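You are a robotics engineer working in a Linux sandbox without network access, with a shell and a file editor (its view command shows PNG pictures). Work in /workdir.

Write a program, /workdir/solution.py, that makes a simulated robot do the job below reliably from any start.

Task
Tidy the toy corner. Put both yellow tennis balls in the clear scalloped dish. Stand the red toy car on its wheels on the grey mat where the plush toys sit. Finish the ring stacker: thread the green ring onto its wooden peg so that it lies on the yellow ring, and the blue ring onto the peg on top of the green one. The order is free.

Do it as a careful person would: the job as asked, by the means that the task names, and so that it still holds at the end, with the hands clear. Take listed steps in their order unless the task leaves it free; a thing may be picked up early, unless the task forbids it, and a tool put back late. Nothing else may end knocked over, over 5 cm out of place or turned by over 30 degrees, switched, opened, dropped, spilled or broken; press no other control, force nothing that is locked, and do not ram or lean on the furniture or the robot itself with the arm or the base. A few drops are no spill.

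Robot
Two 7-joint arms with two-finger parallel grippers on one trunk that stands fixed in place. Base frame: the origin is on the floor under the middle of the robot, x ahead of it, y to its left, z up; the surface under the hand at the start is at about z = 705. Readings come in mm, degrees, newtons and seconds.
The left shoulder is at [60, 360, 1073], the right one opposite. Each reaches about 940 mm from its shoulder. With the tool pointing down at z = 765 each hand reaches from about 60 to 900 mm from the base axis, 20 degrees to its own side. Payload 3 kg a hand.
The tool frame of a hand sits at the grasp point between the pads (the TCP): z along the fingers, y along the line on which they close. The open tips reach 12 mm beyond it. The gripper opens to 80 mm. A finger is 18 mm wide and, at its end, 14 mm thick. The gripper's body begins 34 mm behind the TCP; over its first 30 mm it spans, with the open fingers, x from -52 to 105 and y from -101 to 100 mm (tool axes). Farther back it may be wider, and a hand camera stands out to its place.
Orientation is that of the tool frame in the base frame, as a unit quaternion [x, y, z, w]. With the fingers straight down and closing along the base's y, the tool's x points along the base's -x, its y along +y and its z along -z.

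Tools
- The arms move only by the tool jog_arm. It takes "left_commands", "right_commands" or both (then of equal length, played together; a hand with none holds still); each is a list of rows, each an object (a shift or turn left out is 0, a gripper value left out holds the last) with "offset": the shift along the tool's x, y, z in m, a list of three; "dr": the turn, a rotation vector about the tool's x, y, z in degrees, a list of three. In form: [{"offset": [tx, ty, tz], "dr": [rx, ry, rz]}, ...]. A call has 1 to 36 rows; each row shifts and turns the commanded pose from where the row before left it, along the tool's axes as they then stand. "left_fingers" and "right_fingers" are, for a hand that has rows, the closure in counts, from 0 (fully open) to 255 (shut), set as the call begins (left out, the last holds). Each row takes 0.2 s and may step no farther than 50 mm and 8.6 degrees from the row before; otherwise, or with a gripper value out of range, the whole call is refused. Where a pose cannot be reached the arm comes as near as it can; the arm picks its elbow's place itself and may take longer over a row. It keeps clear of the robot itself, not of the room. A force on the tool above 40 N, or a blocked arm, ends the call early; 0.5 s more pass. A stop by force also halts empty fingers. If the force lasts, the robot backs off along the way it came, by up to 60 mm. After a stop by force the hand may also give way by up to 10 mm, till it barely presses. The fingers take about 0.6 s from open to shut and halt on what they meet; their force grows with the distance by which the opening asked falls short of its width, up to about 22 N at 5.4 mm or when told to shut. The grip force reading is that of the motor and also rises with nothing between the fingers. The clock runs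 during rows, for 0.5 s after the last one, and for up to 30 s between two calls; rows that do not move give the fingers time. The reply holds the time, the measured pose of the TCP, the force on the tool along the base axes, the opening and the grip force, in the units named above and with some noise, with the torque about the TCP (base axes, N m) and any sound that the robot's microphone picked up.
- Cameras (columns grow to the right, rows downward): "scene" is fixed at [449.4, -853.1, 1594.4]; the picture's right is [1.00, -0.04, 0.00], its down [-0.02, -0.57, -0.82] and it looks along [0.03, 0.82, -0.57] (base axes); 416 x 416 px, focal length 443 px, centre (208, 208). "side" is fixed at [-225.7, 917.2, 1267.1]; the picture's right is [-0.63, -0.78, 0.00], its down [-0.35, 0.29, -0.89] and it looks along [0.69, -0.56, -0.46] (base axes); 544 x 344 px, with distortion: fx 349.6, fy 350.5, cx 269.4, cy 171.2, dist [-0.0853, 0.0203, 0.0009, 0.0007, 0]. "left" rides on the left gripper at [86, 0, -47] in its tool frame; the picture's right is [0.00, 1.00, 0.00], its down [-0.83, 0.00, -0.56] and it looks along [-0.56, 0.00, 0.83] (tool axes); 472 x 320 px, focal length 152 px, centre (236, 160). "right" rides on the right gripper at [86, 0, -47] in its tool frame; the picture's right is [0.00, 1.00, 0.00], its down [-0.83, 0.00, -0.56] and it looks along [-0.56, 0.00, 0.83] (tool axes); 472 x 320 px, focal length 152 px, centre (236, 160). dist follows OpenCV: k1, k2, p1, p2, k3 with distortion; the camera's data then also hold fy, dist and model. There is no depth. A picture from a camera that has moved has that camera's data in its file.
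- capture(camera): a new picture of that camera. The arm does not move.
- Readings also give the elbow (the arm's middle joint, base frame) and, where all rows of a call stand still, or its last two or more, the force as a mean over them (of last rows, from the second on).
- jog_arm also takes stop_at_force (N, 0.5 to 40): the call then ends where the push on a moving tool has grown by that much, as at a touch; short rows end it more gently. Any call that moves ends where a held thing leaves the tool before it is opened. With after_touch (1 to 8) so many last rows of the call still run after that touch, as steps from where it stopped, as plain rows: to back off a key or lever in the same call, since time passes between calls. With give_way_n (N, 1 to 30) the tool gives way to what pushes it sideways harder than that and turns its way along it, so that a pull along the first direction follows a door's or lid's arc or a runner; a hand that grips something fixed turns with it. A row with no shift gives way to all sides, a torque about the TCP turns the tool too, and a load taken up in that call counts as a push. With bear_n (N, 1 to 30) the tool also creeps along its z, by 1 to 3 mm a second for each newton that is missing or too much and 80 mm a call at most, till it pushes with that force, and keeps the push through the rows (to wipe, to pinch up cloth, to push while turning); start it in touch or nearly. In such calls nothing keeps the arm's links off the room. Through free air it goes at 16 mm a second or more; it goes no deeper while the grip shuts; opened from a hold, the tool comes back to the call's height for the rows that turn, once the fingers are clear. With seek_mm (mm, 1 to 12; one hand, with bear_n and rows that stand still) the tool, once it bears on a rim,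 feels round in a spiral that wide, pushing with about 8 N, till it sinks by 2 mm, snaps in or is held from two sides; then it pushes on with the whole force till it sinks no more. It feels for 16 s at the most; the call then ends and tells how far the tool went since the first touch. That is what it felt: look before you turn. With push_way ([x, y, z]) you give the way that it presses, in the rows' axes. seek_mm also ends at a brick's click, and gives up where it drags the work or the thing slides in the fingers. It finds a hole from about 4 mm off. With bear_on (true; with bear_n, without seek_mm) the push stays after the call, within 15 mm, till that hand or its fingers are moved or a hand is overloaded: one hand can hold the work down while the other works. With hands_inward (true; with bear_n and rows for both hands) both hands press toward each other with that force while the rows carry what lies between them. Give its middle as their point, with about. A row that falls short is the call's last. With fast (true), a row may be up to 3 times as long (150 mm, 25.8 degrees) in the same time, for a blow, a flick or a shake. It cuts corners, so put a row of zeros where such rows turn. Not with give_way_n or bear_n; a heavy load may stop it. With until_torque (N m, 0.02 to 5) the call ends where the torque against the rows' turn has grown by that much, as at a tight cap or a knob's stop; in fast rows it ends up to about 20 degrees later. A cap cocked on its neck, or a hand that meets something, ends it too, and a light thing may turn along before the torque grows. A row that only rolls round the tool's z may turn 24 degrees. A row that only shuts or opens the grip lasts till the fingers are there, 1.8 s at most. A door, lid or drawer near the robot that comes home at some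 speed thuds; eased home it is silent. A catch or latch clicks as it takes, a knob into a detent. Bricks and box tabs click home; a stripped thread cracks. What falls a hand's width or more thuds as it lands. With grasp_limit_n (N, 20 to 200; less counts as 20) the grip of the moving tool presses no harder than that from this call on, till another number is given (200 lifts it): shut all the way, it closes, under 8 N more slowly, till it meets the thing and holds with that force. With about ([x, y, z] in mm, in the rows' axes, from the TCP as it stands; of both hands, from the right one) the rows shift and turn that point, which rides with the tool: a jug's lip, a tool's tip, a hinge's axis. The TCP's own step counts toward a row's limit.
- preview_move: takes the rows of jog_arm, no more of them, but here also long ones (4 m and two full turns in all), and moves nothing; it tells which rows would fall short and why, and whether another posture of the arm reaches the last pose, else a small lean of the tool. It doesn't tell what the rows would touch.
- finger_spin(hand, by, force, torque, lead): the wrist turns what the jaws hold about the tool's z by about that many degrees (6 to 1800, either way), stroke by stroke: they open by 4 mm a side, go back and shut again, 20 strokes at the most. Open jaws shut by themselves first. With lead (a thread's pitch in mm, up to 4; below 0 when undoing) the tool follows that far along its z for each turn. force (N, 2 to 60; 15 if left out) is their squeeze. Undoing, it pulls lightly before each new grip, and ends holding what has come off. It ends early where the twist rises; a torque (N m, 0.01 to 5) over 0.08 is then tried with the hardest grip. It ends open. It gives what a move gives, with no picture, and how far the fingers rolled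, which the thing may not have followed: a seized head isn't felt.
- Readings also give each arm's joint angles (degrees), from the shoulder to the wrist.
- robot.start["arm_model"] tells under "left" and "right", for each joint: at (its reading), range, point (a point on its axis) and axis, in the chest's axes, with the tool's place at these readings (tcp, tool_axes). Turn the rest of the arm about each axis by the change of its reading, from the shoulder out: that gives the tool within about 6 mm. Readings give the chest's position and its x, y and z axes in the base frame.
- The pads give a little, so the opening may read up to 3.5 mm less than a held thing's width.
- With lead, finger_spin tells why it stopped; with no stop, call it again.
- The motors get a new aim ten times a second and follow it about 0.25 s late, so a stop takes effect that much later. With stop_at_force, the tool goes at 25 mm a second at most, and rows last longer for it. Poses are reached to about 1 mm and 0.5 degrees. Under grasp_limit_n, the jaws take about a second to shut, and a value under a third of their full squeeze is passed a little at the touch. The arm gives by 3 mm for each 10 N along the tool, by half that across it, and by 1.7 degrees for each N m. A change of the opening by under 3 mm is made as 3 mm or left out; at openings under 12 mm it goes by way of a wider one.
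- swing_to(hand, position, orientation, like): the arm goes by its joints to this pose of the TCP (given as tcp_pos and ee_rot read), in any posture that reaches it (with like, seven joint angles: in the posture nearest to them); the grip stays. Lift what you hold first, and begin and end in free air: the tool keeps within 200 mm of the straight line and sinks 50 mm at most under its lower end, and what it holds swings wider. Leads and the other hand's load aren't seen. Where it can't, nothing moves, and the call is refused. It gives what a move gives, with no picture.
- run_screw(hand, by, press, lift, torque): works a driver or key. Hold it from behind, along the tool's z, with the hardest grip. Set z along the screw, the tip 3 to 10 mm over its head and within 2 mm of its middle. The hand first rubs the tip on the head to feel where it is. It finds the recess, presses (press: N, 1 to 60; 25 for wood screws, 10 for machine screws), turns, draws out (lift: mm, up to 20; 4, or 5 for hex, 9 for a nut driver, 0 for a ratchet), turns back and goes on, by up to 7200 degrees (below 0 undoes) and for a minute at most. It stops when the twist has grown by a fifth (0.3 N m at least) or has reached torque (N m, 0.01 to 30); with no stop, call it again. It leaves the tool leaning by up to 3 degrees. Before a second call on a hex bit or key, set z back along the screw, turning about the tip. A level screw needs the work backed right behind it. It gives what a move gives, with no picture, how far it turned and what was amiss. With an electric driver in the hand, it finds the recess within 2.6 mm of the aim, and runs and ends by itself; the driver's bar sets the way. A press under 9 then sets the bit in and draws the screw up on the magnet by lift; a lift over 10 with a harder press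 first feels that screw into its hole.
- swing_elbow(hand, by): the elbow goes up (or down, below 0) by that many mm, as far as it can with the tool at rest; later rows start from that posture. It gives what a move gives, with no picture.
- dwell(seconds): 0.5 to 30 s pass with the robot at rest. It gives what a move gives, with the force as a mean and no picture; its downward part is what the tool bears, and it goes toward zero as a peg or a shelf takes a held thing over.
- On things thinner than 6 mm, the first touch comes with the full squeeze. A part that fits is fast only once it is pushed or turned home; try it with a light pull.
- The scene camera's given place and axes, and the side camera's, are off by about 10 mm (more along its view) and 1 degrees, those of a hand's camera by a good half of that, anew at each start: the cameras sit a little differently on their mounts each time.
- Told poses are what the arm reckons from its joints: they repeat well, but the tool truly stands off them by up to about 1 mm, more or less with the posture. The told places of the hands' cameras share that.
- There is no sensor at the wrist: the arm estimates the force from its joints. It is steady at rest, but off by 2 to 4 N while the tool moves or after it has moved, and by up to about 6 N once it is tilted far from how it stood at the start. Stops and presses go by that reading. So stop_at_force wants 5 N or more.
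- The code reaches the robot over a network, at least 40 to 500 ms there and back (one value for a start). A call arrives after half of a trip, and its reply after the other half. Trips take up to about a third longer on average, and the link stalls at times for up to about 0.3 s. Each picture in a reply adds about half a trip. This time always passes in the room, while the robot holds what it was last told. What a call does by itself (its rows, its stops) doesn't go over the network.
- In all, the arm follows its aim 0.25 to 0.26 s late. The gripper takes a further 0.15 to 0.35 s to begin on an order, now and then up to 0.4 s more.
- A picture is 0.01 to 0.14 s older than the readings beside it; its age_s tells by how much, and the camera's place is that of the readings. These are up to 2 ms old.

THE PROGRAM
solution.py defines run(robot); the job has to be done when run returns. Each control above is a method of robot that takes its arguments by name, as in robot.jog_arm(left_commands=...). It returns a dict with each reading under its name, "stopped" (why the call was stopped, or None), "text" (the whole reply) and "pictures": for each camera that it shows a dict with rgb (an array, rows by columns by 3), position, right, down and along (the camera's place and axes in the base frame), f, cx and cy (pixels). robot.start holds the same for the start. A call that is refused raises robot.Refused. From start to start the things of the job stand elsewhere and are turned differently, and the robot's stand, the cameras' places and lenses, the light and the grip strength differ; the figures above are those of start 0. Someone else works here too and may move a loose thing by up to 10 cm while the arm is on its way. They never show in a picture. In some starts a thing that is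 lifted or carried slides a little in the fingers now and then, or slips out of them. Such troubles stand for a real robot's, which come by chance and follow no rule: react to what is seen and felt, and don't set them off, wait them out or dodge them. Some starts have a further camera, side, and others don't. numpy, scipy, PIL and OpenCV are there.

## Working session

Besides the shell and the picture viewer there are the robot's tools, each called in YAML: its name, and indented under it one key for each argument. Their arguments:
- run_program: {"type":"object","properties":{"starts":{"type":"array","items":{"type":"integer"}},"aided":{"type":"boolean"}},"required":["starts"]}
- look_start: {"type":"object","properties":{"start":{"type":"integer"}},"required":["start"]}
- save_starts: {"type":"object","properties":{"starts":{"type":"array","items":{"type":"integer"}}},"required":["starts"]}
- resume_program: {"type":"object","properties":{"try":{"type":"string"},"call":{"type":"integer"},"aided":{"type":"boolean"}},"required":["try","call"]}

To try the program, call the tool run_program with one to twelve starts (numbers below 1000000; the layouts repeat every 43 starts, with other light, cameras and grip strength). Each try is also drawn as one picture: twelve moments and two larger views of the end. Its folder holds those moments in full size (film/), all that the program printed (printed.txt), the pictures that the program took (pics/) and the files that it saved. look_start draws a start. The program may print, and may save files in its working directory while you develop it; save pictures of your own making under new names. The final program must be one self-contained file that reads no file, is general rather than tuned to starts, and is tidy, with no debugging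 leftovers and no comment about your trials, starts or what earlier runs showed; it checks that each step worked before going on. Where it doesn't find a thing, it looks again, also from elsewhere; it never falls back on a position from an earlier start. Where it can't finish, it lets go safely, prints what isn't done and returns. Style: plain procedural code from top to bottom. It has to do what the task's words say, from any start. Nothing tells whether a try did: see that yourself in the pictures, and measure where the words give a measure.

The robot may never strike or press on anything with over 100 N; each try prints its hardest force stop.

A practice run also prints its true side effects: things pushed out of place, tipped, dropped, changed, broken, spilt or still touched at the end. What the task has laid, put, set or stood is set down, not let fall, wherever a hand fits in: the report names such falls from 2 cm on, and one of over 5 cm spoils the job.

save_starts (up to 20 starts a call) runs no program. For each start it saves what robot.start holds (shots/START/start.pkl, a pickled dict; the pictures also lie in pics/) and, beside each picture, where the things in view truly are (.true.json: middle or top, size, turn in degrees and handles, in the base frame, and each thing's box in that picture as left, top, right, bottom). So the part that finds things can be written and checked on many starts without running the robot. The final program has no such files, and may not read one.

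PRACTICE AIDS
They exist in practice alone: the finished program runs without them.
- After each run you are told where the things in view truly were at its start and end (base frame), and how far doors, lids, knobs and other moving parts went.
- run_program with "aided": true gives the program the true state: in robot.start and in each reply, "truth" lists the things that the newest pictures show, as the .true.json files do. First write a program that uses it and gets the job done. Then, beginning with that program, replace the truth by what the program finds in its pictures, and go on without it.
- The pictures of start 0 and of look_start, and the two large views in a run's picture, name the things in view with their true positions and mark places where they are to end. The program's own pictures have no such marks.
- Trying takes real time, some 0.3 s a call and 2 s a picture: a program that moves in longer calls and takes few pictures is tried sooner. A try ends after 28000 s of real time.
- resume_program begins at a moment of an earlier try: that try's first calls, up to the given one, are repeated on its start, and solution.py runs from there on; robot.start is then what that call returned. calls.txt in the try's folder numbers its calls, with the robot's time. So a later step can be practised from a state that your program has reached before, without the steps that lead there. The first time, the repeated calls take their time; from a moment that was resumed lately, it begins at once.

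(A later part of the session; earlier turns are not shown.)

```bash
cd /workdir/dev; cat parts/40_plan.py
```

```text
# ---------------------------------------------------------------- planning

def make_grip(use, heading, lean, offset, widths, opening=80.0, skew=0.0, doubt=0.0):
    """A way to hold a thing, in the thing's own level axes. It serves to place it, to shift it or to drag it.

    Widths are the openings that show a good hold. With a skew the fingers come at the thing askance, and
    turn it by that much as they close. Doubt is the cost of a hold that is less sure than the usual ones.
    """
    return {"use": use, "rot": hand_rotation(float(heading + skew), float(lean)), "offset": np.array(offset, float),
            "widths": (np.min(widths) - 7, np.max(widths) + 4), "opening": opening, "skew": float(skew),
            "cost": doubt + (8 + abs(skew) / 6 if skew else 0)}


def wheel_grip(use, end, flank, slant, facing=1):
    """A hold on the rim of one wheel, from a slant off the car's upright. Facing 1 has the camera toward the car."""
    offset = (end * CAR_AXLE, flank * 35, CAR_WHEEL - CAR_MIDDLE + 5 * np.cos(np.radians(slant)))
    return make_grip(use, -90 * flank * facing, slant * facing, offset, 2 * CAR_WHEEL, WHEEL_OPENING)


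def drag_grips(end):
    """Holds on one end of the car: on the tip of its body, on its cabin, across its axle, or on one wheel."""
    heading, low = 90 + 90 * end, CAR_WHEEL + 3.5 - CAR_MIDDLE
    grips = [make_grip("drag", heading, 46, (end * 70, 0, low + 7), (CAR_WIDTH, CAR_TRACK), doubt=14)]
    for lean in (21, 30, 38, 46):
        grips += [make_grip("drag", heading, lean, (end * 18 - 8, 0, 21), CAR_WIDTH, skew=skew, doubt=9)
                  for skew in (0, -18, 18)]
        grips += [make_grip("drag", heading, lean, (end * (CAR_AXLE + 4), 0, low), (CAR_TRACK, CAR_TRACK + 6),
                            skew=skew) for skew in (0, -13, 13)]
        grips += [wheel_grip("drag", end, flank, lean) for flank in (-1, 1)]
    return grips


def has_fallen(thing):
    return thing["kind"] == "car" and abs(roll_of(thing["rot"])) > 45


def fallen_grips(roll):
    """Holds on an upper wheel of a fallen car: to roll it over or, where it lies on a side, to drag it nearer.

    A roll may end so many degrees short of the next way to rest, into which the car then tips by itself.
    """
    flanks, rest = ((-1, 1), 90) if abs(roll) > 150 else ((np.sign(roll),), 0)
    choices = grid((-1, 1), flanks, (0, 12, 24), (25, 40, 50, 60), (-1, 1)).reshape(-1, 5)
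    grips = [dict(wheel_grip("roll", end, flank, rest + short + lean, facing), cost=short / 6,
                  roll=flank * (rest + short - abs(roll))) for end, flank, short, lean, facing in choices]
    if not rest:
        grips += [dict(wheel_grip("drag", end, flanks[0], 90), rot=turn_x(-roll) @ hand_rotation(heading, lean))
                  for end, heading, lean in grid((-1, 1), range(0, 360, 30), (20, 46)).reshape(-1, 3)]
    return grips


def grips_for(thing):
    kind = thing["kind"]
    if has_fallen(thing):
        return fallen_grips(roll_of(thing["rot"]))
    if kind == "ball":
        return [make_grip("place", heading, lean, -4 * hand_rotation(heading, lean)[:, 2], (35, 2 * BALL_RADIUS),
                          doubt=max(0, lean - 50)) for heading in range(0, 360, 15) for lean in (0, 15, 30, 45, 58)]
    if kind in RING_SEAT:
        return [make_grip("place" if lean == RING_LEAN else "shift", heading, lean,
                          turn_z(heading) @ (-lean / 22, 0, 7.3), 2 * RING_RADIUS[kind])
                for lean, step in ((RING_LEAN, 10), (20, 20), (0, 20)) for heading in range(0, 360, step)]
    grips = [make_grip("place", heading, lean, turn_z(heading) @ (-3, 0, 7 + lean / 6), CAR_WIDTH)
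             for heading in (0, 180) for lean in (0, 12, 24, 35, 43, 49)]
    grips += [make_grip("shift", heading, lean, turn_z(heading) @ (-3, 0, 10 + lean / 6), CAR_WIDTH, skew=skew)
              for heading in (0, 180) for lean in (24, 35, 43, 49) for skew in (-36, -27, -16, 16, 27, 36)]
    return grips + drag_grips(-1) + drag_grips(1)


def grip_pose(thing, grip):
    return thing["pos"] + thing["rot"] @ grip["offset"], thing["rot"] @ grip["rot"]


def grasp_options(world, side, thing, grips, floors, haste):
    """Each grip and posture in which this arm can come down on the thing.

    Haste is the cost of a degree of travel. A turn of the hand in which it has missed the thing before costs extra.
    """
    arm = world["arms"][side]
    pos, rot = map(np.array, zip(*(grip_pose(thing, grip) for grip in grips)))
    hands = np.array([hand_spheres(grip["opening"]) for grip in grips])
    way = pos[:, None] - np.linspace(0, ENTRY, 4)[:, None] * rot[:, None, :, 2]
    tight = tightness(floors, place_spheres(hands[:, None], way, rot[:, None])).max(1)
    skews = np.array([grip["skew"] for grip in grips])
    turned = thing["rot"] @ turn_z(skews)
    loads = place_spheres(load_spheres(thing["kind"]), thing["pos"], turned)
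    tight += np.where(skews == 0, 0, tightness(floors, loads)) + [grip["cost"] for grip in grips]
    tight += 10 * (rot.reshape(-1, 9) @ np.reshape(thing["missed"], (-1, 9)).T > 2.99).sum(1)
    rise, walled = lift_over(floors, place_spheres(hands, way[:, -1], rot), 40, 14)
    rise, tight = np.maximum(HOVER, rise), tight + 4 * walled
    usable = np.flatnonzero(np.isfinite(tight) & (rise < 400) & (np.linalg.norm(pos - arm["points"][0], axis=1) < 950))
    if not len(usable):
        return []
    index, angles = find_postures(arm, pos[usable], rot[usable])
    if not len(index):
        return []
    index = usable[index]
    way = np.hstack([way[index, ::3], way[index, -1:] + rise[index, None, None] * [[0.3], [0.65], [1.0]] * UP])
    postures, followed = trace(arm, angles, way, np.repeat(rot[index, None], way.shape[1], 1))
    swing = np.abs(postures[:, -1] - joints(world, side)).max(1)
    costs = tight[index] + strain(arm, floors, postures).max(1) + haste * swing
    return [{"grip": grips[i], "angles": posture[0], "hover": posture[-1], "cost": cost, "pos": pos[i], "rot": rot[i],
             "spheres": np.vstack([place_spheres(hands[i], pos[i], rot[i]), loads[i]]), "axis": turned[i, :, 0]}
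            for i, posture, cost, good in zip(index, postures, costs, followed) if good and np.isfinite(cost)]


def make_target(use, floors, places, costs, above=18.0, back=0.0):
    """Places for a thing's middle. The carry ends so far above and behind the place; floors are for the hand there."""
    return {"use": use, "floors": floors, "places": places, "costs": costs, "above": above, "back": back}


def final_target(world, thing, floors):
    """Where the thing is to end."""
    kind = thing["kind"]
    if kind == "car":
        offsets = grid(np.arange(95, 160, 10), np.arange(105, 330, 15), [TABLE + CAR_MIDDLE]).reshape(-1, 3)
        costs = np.clip(140 - offsets[:, 0], 0, None) / 25 + np.clip(150 - offsets[:, 1], 0, None) / 25
        return make_target("place", floors, world["corner"] * (1, 1, 0) + offsets, costs)
    if kind == "ball":
        radii, angles, gaps = grid((20, 36, 48, 58, 66), np.radians(np.arange(0, 360, 15)), (1, 6, 11)).reshape(-1, 3).T
        offsets = np.column_stack([radii * np.cos(angles), radii * np.sin(angles), gaps])
        places = world["things"]["dish"]["pos"] * (1, 1, 0) + (TABLE + DISH_FLOOR + BALL_RADIUS) * UP + offsets
        costs = np.abs(radii - 38) / 12 + gaps / 3
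        for other in real_things(world):
            if other is not thing and other["kind"] != "dish":
                room = apart(places, other["pos"]) - BALL_RADIUS - BULK[other["kind"]][-1][0]
                costs = costs + np.clip(13 - room, 0, None) / 2 + 100 * (room < 2)
        return make_target("place", floors, places, costs, 38.0)
    stacker = world["things"]["stacker"]
    seat = stacker["pos"] * (1, 1, 0) + RING_SEAT[kind] * UP
    floors = floor_maps(world, thing, stacker, world["things"].get("green"))
    return make_target("place", floors, seat[None], np.zeros(1), PEG_TOP + 24 - seat[2], 80.0)


def spare_target(world, thing, floors, use, wish):
    """Free places on the table where the thing can be put down and taken anew, the nearer to the wish the better."""
    height = TABLE + MIDDLE_HEIGHT[thing["kind"]]
    places = grid(np.arange(330, 930, 15), np.arange(-700, 800, 15), [height]).reshape(-1, 3)
    places = places[on_table(world, places, 110)]
    if "dish" in world["things"]:
        places = places[apart(places, world["things"]["dish"]["pos"]) > DISH_RIM]
    tight = [lift_needed(floors, np.column_stack([places, np.full(len(places), radius)])[:, None], 0) > 0
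             for radius in (55, 80, 120)]
    costs = 100 * tight[0] + 3 * tight[1] + 1.5 * tight[2]
    if use == "drag":
        return make_target(use, floors, places, costs + np.clip(apart(places, wish) - 90, 0, None) / 30)
    return dict(make_target(use, floors, places, costs + apart(places, wish) / 50), taker=nearest_arm(world, wish))


def nearest_arm(world, place):
    return min(world["arms"].values(), key=lambda arm: apart(arm["points"][0], place))


def stretch_to_lift(arm, places, axes):
    """How far from the shoulder the wrist has to go to take a car that stands so by its body."""
    toward = places - arm["points"][0]
    outward = axes * np.sign(np.sum(axes * toward, 1, keepdims=True))
    return np.linalg.norm(toward - 150 * outward + 160 * UP, axis=1)


def draw(world, costs, count):
    odds = np.exp(-(costs - costs.min()) / 2.5) + 0.02 * (costs < costs.min() + 20)
    return world["dice"].choice(len(costs), count, p=odds / odds.sum())


def plan_carry(world, side, thing, options, target, floors):
    """The cheapest of many paths on which the hand, from one of the options, brings the thing over a place."""
    arm, dice, middle, count, steps = world["arms"][side], world["dice"], thing["pos"], 4000, 33
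    start_costs = np.array([option["cost"] for option in options])
    start, goal = draw(world, start_costs, count), draw(world, target["costs"], count)
    turn = np.round(dice.uniform(-1, 1, count) * dice.choice((0, 45, 110, 200), count, p=(0.1, 0.25, 0.35, 0.3)))
    bow = dice.choice((0, -0.15, 0.15, -0.35, 0.35), count, p=(0.5, 0.125, 0.125, 0.125, 0.125))
    pos, rot, angles, spheres, axes = (np.array([option[key] for option in options])
                                       for key in ("pos", "rot", "angles", "spheres", "axis"))
    again = (dice.random(count) < 0.02) & ("aim" in thing)
    if again.any():
        place, heading = thing["aim"]
        goal[again] = np.linalg.norm(target["places"] - dice.normal(place, 5, (again.sum(), 1, 3)), axis=2).argmin(1)
        turn[again] = wrap(dice.normal(heading, 4, again.sum()) - heading_of(rot[start[again], :, 0]))
    spheres = spheres - (*middle, 0)
    ends = place_spheres(spheres[start], target["places"][goal], turn_z(turn))
    costs = start_costs[start] + target["costs"][goal] + np.abs(turn) / 70 + 2 * np.abs(bow)
    costs += tightness(target["floors"], ends[:, :-1] if thing["kind"] == "ball" else ends)
    costs += apart(target["places"][goal], middle) / 250
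    dragged = target["use"] == "drag"
    if thing["kind"] == "car" and target["use"] != "place":
        axes = (turn_z(turn) @ axes[start, :, None])[..., 0]
        costs += np.clip(stretch_to_lift(target.get("taker", arm), target["places"][goal], axes) - 610, 0, None) / 10
    wrists = target["places"][goal] + (turn_z(turn) @ (pos - WRIST * rot[:, :, 2] - middle)[start, :, None])[..., 0]
    stretch = np.clip(np.linalg.norm(wrists - arm["points"][0], axis=1) - 740, 0, None) / 6
    kept = np.argsort(costs + stretch + dice.uniform(0, 6, count) - 20 * again)[:500]
    kept = kept[costs[kept] < 90]
    if not len(kept):
        return None
    start, places, turn, bow, costs = start[kept], target["places"][goal[kept]], turn[kept], bow[kept], costs[kept]
    pos, rot, angles = pos[start], rot[start], angles[start]

    share = np.linspace(0, 1, steps)
    turns = turn_z(turn[:, None] * share)
    ahead = turn_z(heading_of(rot[:, :, 0]) + turn)[:, :, 0]
    chord = (places - target["back"] * ahead - middle) * (1, 1, 0)
    bulge = bow[:, None] * np.cross(UP, chord)
    path = middle + share[:, None] * chord[:, None] + np.sin(np.pi * share)[:, None] * bulge[:, None]
    bodies = place_spheres(spheres[start, None], path, turns)
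    if dragged:
        costs += tightness(floors, bodies[:, 2:]).max(1)
    else:
        lowest = TABLE + MIDDLE_HEIGHT[thing["kind"]] + 18
        lift, walled = lift_over(floors, bodies - (0, 0, SAG[thing["kind"]], 0), 14, 0)
        lift[:, :2] = np.where(lift[:, :2] > 1000, 0, lift[:, :2])
        lift, costs = np.maximum(lift, lowest - middle[2]), costs + 1.5 * walled.sum(1)
        lift[:, 0] = np.maximum(lift[:, 0], 0)
        lift[:, -1] = np.maximum(lift[:, -1], places[:, 2] + target["above"] - middle[2])
        stride = np.maximum(np.linalg.norm(chord, axis=1), 40) / (steps - 1)
        spread = np.maximum(np.abs(np.subtract.outer(np.arange(steps), np.arange(steps))) - 1, 0)
        lift = (lift[:, None] - 1.5 * stride[:, None, None] * spread).max(2)
        path = path + np.minimum(lift, 400)[..., None] * UP
        costs += np.where(lift.max(1) < 350, (path[..., 2] - lowest).mean(1) * (stride * steps + 100) / 7000, np.inf)
        costs += (path[..., 2].max(1) - places[:, 2] - target["above"]) / 10
    costs += np.where(on_table(world, path[:, 4:], 40).all(1), 0, 10)

    rots = turns @ rot[:, None]
    path = path + (turns @ (pos - middle)[:, None, :, None])[..., 0]
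    over = path[:, -1] + target["back"] * ahead
    down = places + (turns[:, -1] @ (pos - middle)[..., None])[..., 0]
    last = np.stack([over, (over + down) / 2, down, down - ENTRY * rots[:, -1, :, 2]], 1)
    way, way_rots = np.hstack([path[:, ::2], last]), np.hstack([rots[:, ::2], rots[:, [-1] * 4]])
    postures, followed = trace(arm, angles, way, way_rots)
    costs = np.where(followed, costs + strain(arm, floors, postures).max(1), np.inf)
    best = costs.argmin()
    if not np.isfinite(costs[best]):
        return None
    return {"side": side, "option": options[start[best]], "cost": costs[best], "place": places[best],
            "path": list(zip(path[best], rots[best]))}


def rolling_way(car, grip):
    """The hand's places and turns that roll a fallen car over the table."""
    angles = np.linspace(0, grip["roll"], 11)
    rots = car["rot"] @ turn_x(angles)
    heights = -(rots[:, 2] @ np.vstack(sum(SHAPES["car"], [])).T).min(1)
    shifts = np.outer(np.r_[0, heights[1:]].cumsum() * np.radians(angles[1]), np.cross(car["rot"][:, 0], UP))
    return car["pos"] + shifts + np.outer(heights - heights[0] + 3, UP) + rots @ grip["offset"], rots @ grip["rot"]


def plan_roll(world, side, car, options, floors):
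    """The cheapest of the options from which the hand can roll the car with room to spare."""
    arm = world["arms"][side]
    way, rots = map(np.array, zip(*(rolling_way(car, option["grip"]) for option in options)))
    costs, pos, rot, angles, spheres = (np.array([option[key] for option in options])
                                        for key in ("cost", "pos", "rot", "angles", "spheres"))
    spheres[..., :3] = (spheres[..., :3] - pos[:, None]) @ rot
    costs += tightness(floors, place_spheres(spheres[:, None], way, rots)).max(1)
    hand = place_spheres(hand_spheres(WHEEL_OPENING), way, rots)
    room = (hand[..., 2] - hand[..., 3]).min((1, 2)) - TABLE
    postures, followed = trace(arm, angles, np.hstack([way, way[:, -1:] - ENTRY * rots[:, -1:, :, 2]]),
                               np.hstack([rots, rots[:, -1:]]))
    costs = np.where(followed & (room > 9), costs + strain(arm, floors, postures).max(1) + 40 / room, np.inf)
    best = costs.argmin()
    if not np.isfinite(costs[best]):
        return None
    return {"side": side, "option": options[best], "cost": costs[best], "place": car["pos"],
            "path": list(zip(way[best], rots[best]))}


def choose_plan(thing, plans):
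    """The cheapest plan. Later plans for the thing try its end again."""
    plan = min(filter(None, plans), key=lambda plan: plan["cost"], default=None)
    if plan is not None:
        thing["aim"] = plan["place"], heading_of(plan["path"][-1][1][:, 0])
    return plan


def plan_pick(world, thing, haste):
    """How to take the thing: straight to where it belongs if an arm can do that, else to a handier place."""
    floors = floor_maps(world, thing)
    final = final_target(world, thing, floors)
    options = {side: grasp_options(world, side, thing, grips_for(thing), floors, haste) for side in HANDS}
    plans = []
    for side in HANDS:
        usable = [option for option in options[side] if option["grip"]["use"] == "roll"]
        plan = plan_roll(world, side, thing, usable, floors) if usable else None
        if plan is not None:
            plans.append(dict(plan, cost=plan["cost"] / 2, use="roll"))
    for use, serving, extra in (("place", ("place",), 0), ("shift", ("place", "shift"), 12 + 8 * thing["shifts"]),
                                ("drag", ("drag",), 15 + 30 * thing["shifts"])):
        for side in 3 * HANDS:
            usable = [option for option in options[side] if option["grip"]["use"] in serving]
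            if not usable or any(plan["cost"] < extra + min(option["cost"] for option in usable) + 3 for plan in plans):
                continue
            wish = thing["pos"] if use == "drag" else final["places"][final["costs"].argmin()]
            wish = wish + world["dice"].normal(0, 10 + (200 if has_fallen(thing) else 25) * thing["shifts"], 3)
            target = final if use == "place" else spare_target(world, thing, floors, use, wish)
            plan = plan_carry(world, side, thing, usable, target, floors)
            if plan is not None:
                plans.append(dict(plan, cost=plan["cost"] + extra, use=use, wish=wish))
    return choose_plan(thing, plans)


def in_dish(world, ball):
    return "dish" in world["things"] and apart(ball["pos"], world["things"]["dish"]["pos"]) < DISH_RIM - 25
```

```bash
cd /workdir/dev; cat parts/50_move.py parts/60_jobs.py
```

```text
# ---------------------------------------------------------------- moving

def send(world, tool, **arguments):
    """Make a call and keep its readings. Returns why it ended early, or None."""
    robot, load = world["robot"], world["load"]
    try:
        world["reading"] = getattr(robot, tool)(**arguments)
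    except robot.Refused as refusal:
        return str(refusal) or "refused"
    stopped = world["reading"]["stopped"]
    if stopped and "left the tool" in stopped:
        world["reading"] = robot.dwell(seconds=0.8)
    if load is not None:
        pos, rot = hand_pose(world, load["side"])
        load["thing"].update(pos=pos + rot @ load["pos"], rot=rot @ load["rot"])
    return stopped


def set_fingers(world, side, opening):
    if abs(world["reading"][side + "_width"] - opening) > 2:
        send(world, "jog_arm", **{side + "_commands": [{}], side + "_fingers": round(255 * (1 - opening / 80))})


def glide(world, side, poses, stride=16.0, **options):
    """Move the tool evenly along straight pieces through the poses. Tells whether it got to the end."""
    positions, rots = map(np.array, zip(hand_pose(world, side), *poses))
    turns = np.degrees(Rotation.from_matrix(rots[:-1].swapaxes(1, 2) @ rots[1:]).magnitude())
    shifts = np.linalg.norm(np.diff(positions, axis=0), axis=1)
    times = np.r_[0, np.cumsum(np.maximum(shifts / stride, turns / 5) + 1e-4)]
    ticks = np.linspace(0, times[-1], int(times[-1]) + 2)[1:]
    positions = np.column_stack([np.interp(ticks, times, axis) for axis in positions.T])
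    points = list(zip(positions, Slerp(times, Rotation.from_matrix(rots))(ticks).as_matrix()))
    while points:
        part, points = [hand_pose(world, side)] + points[:36], points[36:]
        rows = [{"offset": ((end - start) @ before / 1000).tolist(),
                 "dr": Rotation.from_matrix(before.T @ after).as_rotvec(degrees=True).tolist()}
                for (start, before), (end, after) in zip(part, part[1:])]
        stopped = send(world, "jog_arm", **{side + "_commands": rows}, **options)
        pos, rot = hand_pose(world, side)
        if stopped or np.linalg.norm(pos - part[-1][0]) > 6 or angle_between(rot, part[-1][1]) > 3:
            return False
    return True


def back_away(world, side, rise=HOVER):
    """Draw the fingers back along themselves, then lift the hand."""
    pos, rot = hand_pose(world, side)
    back = pos - ENTRY * rot[:, 2]
    return glide(world, side, [(back, rot), (back + rise * UP, rot)])


def plan_route(world, side, goal):
    """Postures that lead the empty hand to the goal, clear of the room and of the other arm."""
    arm, dice, start, count = world["arms"][side], world["dice"], joints(world, side), 240
    ends = np.array([start, goal])
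    pos, rot, _, _ = forward(arm, ends)
    raised = solve_joints(arm, np.column_stack([pos[:, :2], np.maximum(pos[:, 2], TABLE + 290)]), rot, ends, 12)[0]
    inner = np.where(dice.random((count, 1, 1)) < 0.5, ends, raised)
    middle = inner.mean(1) + dice.normal(0, 1, (count, 7)) * dice.choice((0, 10, 25, 45), (count, 1))
    middle = np.clip(middle, arm["range"][0] + 15, arm["range"][1] - 15)
    routes = np.stack([np.tile(start, (count, 1)), inner[:, 0], middle, inner[:, 1], np.tile(goal, (count, 1))], 1)
    moves = np.diff(routes, axis=1)
    postures = routes[:, :-1, None] + np.linspace(0.1, 1, 10)[:, None] * moves[:, :, None]
    spheres, floors = body_spheres(arm, postures), floor_maps(world)
    height = (spheres[..., 2] - spheres[..., 3]).min(-1) - TABLE
    gap = least_gap(spheres, body_spheres(world["arms"][OTHER[side]], joints(world, OTHER[side])))
    risk = sum(weight * ((lift_needed(floors, spheres, margin) > 0) | (height < margin + 15) | (gap < margin))
               for margin, weight in ((6, 400), (25, 8), (50, 2)))
    lengths = np.linalg.norm(moves, axis=2)
    costs = ((1 + risk.mean(2)) * lengths).sum(1)
    best = costs.argmin()
    if (risk[best] * (lengths[best] > 1)[:, None] >= 400).sum() > 2:
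        return None
    straight = np.allclose(routes[best, 2], inner[best].mean(0))
    return [posture for index, posture in enumerate(routes[best]) if not (straight and index == 2)]


def travel(world, side, goal):
    """Swing the arm to a posture, in legs that are short enough to stay on the planned way."""
    route = plan_route(world, side, goal)
    if route is None:
        return False
    for start, end in zip(route, route[1:]):
        legs = int(np.ceil(np.abs(end - start).max() / 65 - 0.01))
        for leg in range(legs):
            angles = start + (end - start) * (leg + 1) / legs
            pos, rot, _, _ = forward(world["arms"][side], angles)
            stopped = send(world, "swing_to", hand=side, position=pos.tolist(),
                           orientation=Rotation.from_matrix(rot).as_quat().tolist(), like=angles.tolist())
            if stopped or np.abs(joints(world, side) - angles).max() > 50:
                return False
    return True


def choose_rest_postures(world):
    """Each arm waits high up in front of its own shoulder, with hand and elbow clear of the wall."""
    left = world["arms"]["left"]["points"][0, 1] if world["corner"] is None else world["corner"][1] + LEFT_WALL - 150
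    for side, y in (("left", min(480.0, left)), ("right", -500.0)):
        arm = world["arms"][side]
        _, angles = find_postures(arm, np.array([[360.0, y, TABLE + 390]]), hand_rotation(180.0, 0.0)[None])
        arm["rest"] = angles[np.abs(angles[:, [2, 4, 6]]).sum(1).argmin()]
        world["arms"][OTHER[side]]["neighbour"] = body_spheres(arm, arm["rest"])


def park(world, side):
    arm = world["arms"][side]
    if np.linalg.norm(hand_pose(world, side)[0] - forward(arm, arm["rest"])[0]) < 40:
        return True
    return travel(world, side, arm["rest"]) or travel(world, side, arm["rest"])


# ---------------------------------------------------------------- looking

def see_ring(world, view):
    """Measure where the held ring sits in the fingers."""
    load = world["load"]
    ring, (pos, rot) = load["thing"], hand_pose(world, load["side"])
    fits = [fit_outline(world, view, ring["kind"], ring["pos"] + rot @ slide, ring["rot"], (8.0, 8.0, 8.0))
            for slide in grid((0, -8, 8), [0], (0, -8, 8)).reshape(-1, 3)]
    fit = max(filter(None, fits), key=lambda fit: fit["quality"], default=None)
    if fit is not None and fit["quality"] > 0.5:
        load["pos"], ring["pos"] = (fit["pos"] - pos) @ rot, fit["pos"]


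def look(world, camera):
    view = make_view(world, camera, world["robot"].capture(camera=camera)["pictures"][camera])
    if world["load"] is not None:
        thing = world["load"]["thing"]
        if camera == world["load"]["side"] and thing["kind"] in RING_SEAT:
            see_ring(world, view)
        held = silhouette(world, view, sum(SHAPES[thing["kind"]], []), thing["pos"], thing["rot"])
        view["hidden"] |= ndimage.binary_dilation(held, iterations=6)
    study(world, view)
    return view


def look_at(world, spot, sides=HANDS, heading=None, distance=330.0):
    """Bring a hand's camera over a spot of the table and take a picture."""
    headings, leans, slants = grid(np.arange(0, 360, 30), (34, 12), (0, 1)).reshape(-1, 3).T
    rot, floors, choices = hand_rotation(headings, leans), floor_maps(world), []
    wish = world["dice"].uniform(0, 360) if heading is None else heading
    for side in sides:
        arm = world["arms"][side]
        inward = (arm["points"][0] - spot) * (1, 1, 0) / apart(arm["points"][0], spot)
        pos = np.r_[spot[:2], TABLE + distance] + 150 * slants[:, None] * inward - rot @ (86, 0, -47)
        index, angles = find_postures(arm, pos, rot)
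        costs = strain(arm, floors, angles) + 3 * slants[index] + np.abs(wrap(headings[index] - wish)) / 25
        costs += np.abs(angles - joints(world, side)).max(1) / 100
        costs += np.where(lift_needed(floors, body_spheres(arm, angles), 35) > 0, np.inf, 0)
        choices += [(cost, side, posture) for cost, posture in zip(costs, angles) if np.isfinite(cost)]
    for _, side, posture in sorted(choices, key=lambda choice: choice[0])[:2]:
        if park(world, OTHER[side]) and travel(world, side, posture):
            return look(world, side)
    return None


def survey(world):
    """Look over the table with both hands, from several headings, which also calibrates their cameras."""
    pictures = world["robot"].start["pictures"]
    for camera in sorted(pictures, key=lambda camera: camera not in HANDS):
        study(world, make_view(world, camera, pictures[camera]))
    for side, stops in (("right", ((500, -500, 270), (650, -380, 180), (480, -260, 90))),
                        ("left", ((500, -250, 270), (660, -30, 180), (480, 150, 90)))):
        for x, y, heading in stops:
            choose_rest_postures(world)
            y += 200 if world["corner"] is None else world["corner"][1]
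            look_at(world, np.array([x, min(y, 120) if side == "right" else max(y, -120), TABLE]), [side], heading)
    choose_rest_postures(world)


def search(world, kind, count=1):
    """Look over the whole table, nearest to the last mishap first, till enough things of the kind are known."""
    spots = grid((330, 560, 790), np.arange(-750, 900, 240), [TABLE]).reshape(-1, 3)
    spots = spots[on_table(world, spots)]
    spots = spots[np.argsort(apart(spots, world["mishap"]))]
    for spot in [world["mishap"], *spots[:14]]:
        if sum(track["kind"] == kind for track in world["tracks"]) >= count:
            return True
        world["car lost"] |= kind == "car"
        look_at(world, spot)
        look(world, "scene")
    return False


def note_mishap(world, thing):
    """A thing has slipped or is missing. If it is the car, it may from now on be lying on a side or on its roof."""
    world["mishap"] = thing["pos"]
    world["car lost"] |= thing["kind"] == "car"


def forget(world, thing):
    world["tracks"] = [track for track in world["tracks"] if track is not thing]
    note_mishap(world, thing)
    rank_tracks(world)


def check_on(world, thing):
    """Look at the thing from near by, twice if need be. If it isn't there, forget it."""
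    for distance in (270.0, 340.0):
        if not thing["checked"]:
            look_at(world, thing["pos"], distance=distance)
    if not thing["checked"]:
        forget(world, thing)


# ---------------------------------------------------------------- handling

def approach(world, thing):
    """Bring a hand over the thing, planning anew after each look till the plan fits where the hand is."""
    looked = None
    for haste in (0.01, 0.08, 0.08, 0.08):
        plan = plan_pick(world, thing, haste)
        if plan is None:
            look_at(world, thing["pos"])
            return None
        side, hover = plan["side"], plan["option"]["hover"]
        pos, rot, _, _ = forward(world["arms"][side], hover)
        near = np.abs(joints(world, side) - hover).max() < 35 and apart(pos, hand_pose(world, side)[0]) < 40
        if looked == side and near:
            return plan if glide(world, side, [(pos, rot)]) else None
        set_fingers(world, side, 80)
        if not (park(world, OTHER[side]) and travel(world, side, hover)):
            continue
        if look(world, side) is not thing["view"]:
            thing["checked"] = False
            return None
        looked = side
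    return None


def grasp(world, thing, plan):
    """Come down to the thing, look once more, and close the fingers on it. Tells whether it is held."""
    side, option = plan["side"], plan["option"]
    grip = option["grip"]
    set_fingers(world, side, grip["opening"])
    arrived = glide(world, side, [(option["pos"] - ENTRY * option["rot"][:, 2], option["rot"])], 5.0, stop_at_force=8)
    seen = arrived and look(world, side) is thing["view"]
    pos, rot = grip_pose(thing, grip)
    if not seen or np.linalg.norm(pos - option["pos"]) > 12 or angle_between(rot, option["rot"]) > 12:
        glide(world, side, [forward(world["arms"][side], option["hover"])[:2]])
        thing["missed"].append(option["rot"])
        return False
    glide(world, side, [(pos - 0.8 * ENTRY * rot[:, 2], rot), (pos, rot)], 5.0, stop_at_force=6)
    if np.linalg.norm(hand_pose(world, side)[0] - pos) < 4:
        set_fingers(world, side, 0)
        if grip["widths"][0] < world["reading"][side + "_width"] < grip["widths"][1]:
            tcp, tool = hand_pose(world, side)
            thing["rot"] = thing["rot"] @ turn_z(grip["skew"])
            world["load"] = {"side": side, "thing": thing, "grip": grip,
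                             "pos": (pos - tcp) @ tool * (1, 0, 1) - thing["rot"] @ grip["offset"] @ rot,
                             "rot": rot.T @ thing["rot"]}
            return True
    set_fingers(world, side, grip["opening"])
    back_away(world, side)
    thing["missed"].append(rot)
    thing["checked"] = False
    return False


def holding(world):
    load = world["load"]
    return world["reading"][load["side"] + "_width"] > load["grip"]["widths"][0] - 6


def carry(world, use, wish):
    """Bring the held thing over its target and look at both. Returns the place to lower it to, or None."""
    load = world["load"]
    side, thing, place, paused = load["side"], load["thing"], None, False
    for _ in range(7):
        floors = floor_maps(world, thing)
        target = final_target(world, thing, floors) if use == "place" else spare_target(world, thing, floors, use, wish)
        if place is not None:
            costs = target["costs"] + np.linalg.norm(target["places"] - place, axis=1) / 2
            nearest = target["places"][costs.argmin()]
            if apart(nearest, place) < 20:
                return nearest
        pos, rot = hand_pose(world, side)
        spheres = np.vstack([place_spheres(hand_spheres(load["grip"]["opening"]), pos, rot),
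                             place_spheres(load_spheres(thing["kind"]), thing["pos"], thing["rot"])])
        option = {"angles": joints(world, side), "cost": 0.0, "pos": pos, "rot": rot, "spheres": spheres,
                  "axis": thing["rot"][:, 0]}
        plan = choose_plan(thing, [plan_carry(world, side, thing, [option], target, floors) for _ in range(2)])
        if plan is None:
            return None
        far = [pose for pose in plan["path"] if apart(pose[0], plan["path"][-1][0]) > 170]
        pause = use == "place" and len(far) > 8 and not paused
        arrived = glide(world, side, far if pause else plan["path"], 8.0 if use == "drag" else 16.0)
        if not holding(world):
            return None
        if use == "drag":
            return thing["pos"]
        paused = paused or pause
        look(world, "scene" if pause else side)
        place = plan["place"] if arrived and not pause else None
    return None


def centre_over(world, place):
    side, thing = world["load"]["side"], world["load"]["thing"]
    pos, rot = hand_pose(world, side)
    if apart(place, thing["pos"]) > 1.0 and holding(world):
        glide(world, side, [(pos + (place - thing["pos"]) * (1, 1, 0), rot)], 12.0)


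def lower(world, place):
    """Centre the held thing over the place and lower it till it bears there. If it doesn't, lift it again."""
    side, thing = world["load"]["side"], world["load"]["thing"]
    is_ring, is_soft = thing["kind"] in RING_SEAT, thing["kind"] == "ball"
    centre_over(world, place)
    if is_ring and holding(world):
        look(world, side)
        centre_over(world, place)
    pos, rot = hand_pose(world, side)
    bottom = pos + place - (0 if is_soft else 14) * UP - thing["pos"]
    for allowance in (5, 18 if is_ring else 24):
        if not holding(world) or (glide(world, side, [(bottom, rot)], 4.0, stop_at_force=5.5) and not is_soft):
            break
        if holding(world) and thing["pos"][2] < place[2] + allowance:
            return True
    if holding(world):
        glide(world, side, [(pos, rot)], 10.0)
    return False


def let_go(world, rest=None):
    """Open the fingers, take the hand away and look at what has become of the thing."""
    load = world["load"]
    side, thing, dropped = load["side"], load["thing"], not holding(world)
    world["load"] = None
    rest = float(rest_height(world, thing["kind"], thing["pos"])) if rest is None else rest
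    anchor_anew(world, thing, np.r_[thing["pos"][:2], rest], rest)
    heading = heading_of(thing["rot"][:, 0]) if thing["kind"] == "car" else 0.0
    thing.update(rot=turn_z(heading), checked=False, close=None)
    set_fingers(world, side, load["grip"]["opening"])
    back_away(world, side)
    if dropped:
        note_mishap(world, thing)
        send(world, "dwell", seconds=2.0)
    look(world, side)


def move_thing(world, thing):
    """Take the thing and put it where it belongs, or on the way there. Failing that, set it down elsewhere."""
    plan = approach(world, thing)
    if plan is None or not grasp(world, thing, plan):
        return
    thing["shifts"] = 0 if plan["use"] in ("place", "roll") else thing["shifts"] + 1
    if plan["use"] == "roll":
        glide(world, plan["side"], list(zip(*rolling_way(thing, plan["option"]["grip"]))), 4.0, stop_at_force=14)
        return let_go(world)
    for attempt in range(3 if plan["use"] == "drag" else 6):
        use, wish = (plan["use"], plan["wish"]) if attempt < 3 else ("shift", thing["pos"])
        place = carry(world, use, wish)
        if place is not None and (use == "drag" or lower(world, place)):
            return let_go(world, RING_SEAT.get(thing["kind"]) if use == "place" else None)
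        if not holding(world):
            return let_go(world)
    pos, rot = hand_pose(world, plan["side"])
    glide(world, plan["side"], [(np.r_[pos[:2], TABLE + 10], rot)], 4.0, stop_at_force=5.5)
    let_go(world)


# ---------------------------------------------------------------- the job

def in_place(world, thing):
    kind = thing["kind"]
    if kind == "ball":
        return in_dish(world, thing)
    if kind == "car":
        on_mat = world["corner"] is not None and (thing["pos"] - world["corner"])[:2].min() > 80
        return on_mat and not has_fallen(thing)
    stacker = world["things"].get("stacker")
    seated = abs(thing["pos"][2] - RING_SEAT[kind]) < 8
    return seated and stacker is not None and apart(thing["pos"], stacker["pos"]) < 15


def things_of(world, kind):
    return world["balls"] if kind == "ball" else [world["things"][kind]] if kind in world["things"] else []


def is_done(world, kind):
    """Whether the things of a kind have been seen where they belong. A seated blue ring hides the green one."""
    if kind == "green" and any(in_place(world, ring) for ring in things_of(world, "blue")):
        return True
    things = things_of(world, kind)
    return len(things) == 1 + (kind == "ball") and all(thing["checked"] and in_place(world, thing) for thing in things)


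def work_on(world, kind):
    """Take the next step of one part of the job: find what is missing, check what is unsure, or move a thing."""
    home = {"car": "mat", "ball": "dish"}.get(kind, "stacker")
    if not search(world, home):
        return
    things = [thing for thing in things_of(world, kind) if not (thing["checked"] and in_place(world, thing))]
    if not things:
        search(world, kind, 1 + (kind == "ball"))
    elif not things[0]["checked"]:
        check_on(world, things[0])
    elif home != "mat" and not world["things"][home]["checked"]:
        check_on(world, world["things"][home])
    else:
        move_thing(world, things[world["dice"].integers(len(things))])


def make_world(robot):
    start = robot.start
    return {"robot": robot, "reading": start, "arms": {side: make_arm(start, side) for side in HANDS}, "load": None,
            "mounts": {camera: np.zeros(6) for camera in start["pictures"]}, "wood": {}, "anchors": [], "sightings": [],
            "tracks": [], "things": {}, "balls": [], "corner": None, "mishap": np.array([560.0, 0.0, TABLE]),
            "views": [], "free votes": np.zeros(VOXELS.shape[:-1], int), "full votes": np.zeros(VOXELS.shape[:-1], int),
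            "car lost": False, "dice": np.random.default_rng(0)}


def run(robot):
    """Work through the parts of the job, setting aside one that stalls; then look at everything once more."""
    world = make_world(robot)
    survey(world)
    steps, reviewed = dict.fromkeys(JOBS, 0), False
    while True:
        waiting = [kind for kind in JOBS if not is_done(world, kind) and steps[kind] < 16
                   and (kind != "blue" or is_done(world, "green"))]
        if waiting:
            kind = min(waiting, key=lambda kind: steps[kind] // 4)
            steps[kind] += 1
            work_on(world, kind)
        elif not reviewed:
            reviewed = True
            for thing in real_things(world):
                thing["checked"] = False
        else:
            break
    for side in HANDS:
        park(world, side)
    for kind, complaint in JOBS.items():
        if not is_done(world, kind):
            print("Not done:", complaint)
```

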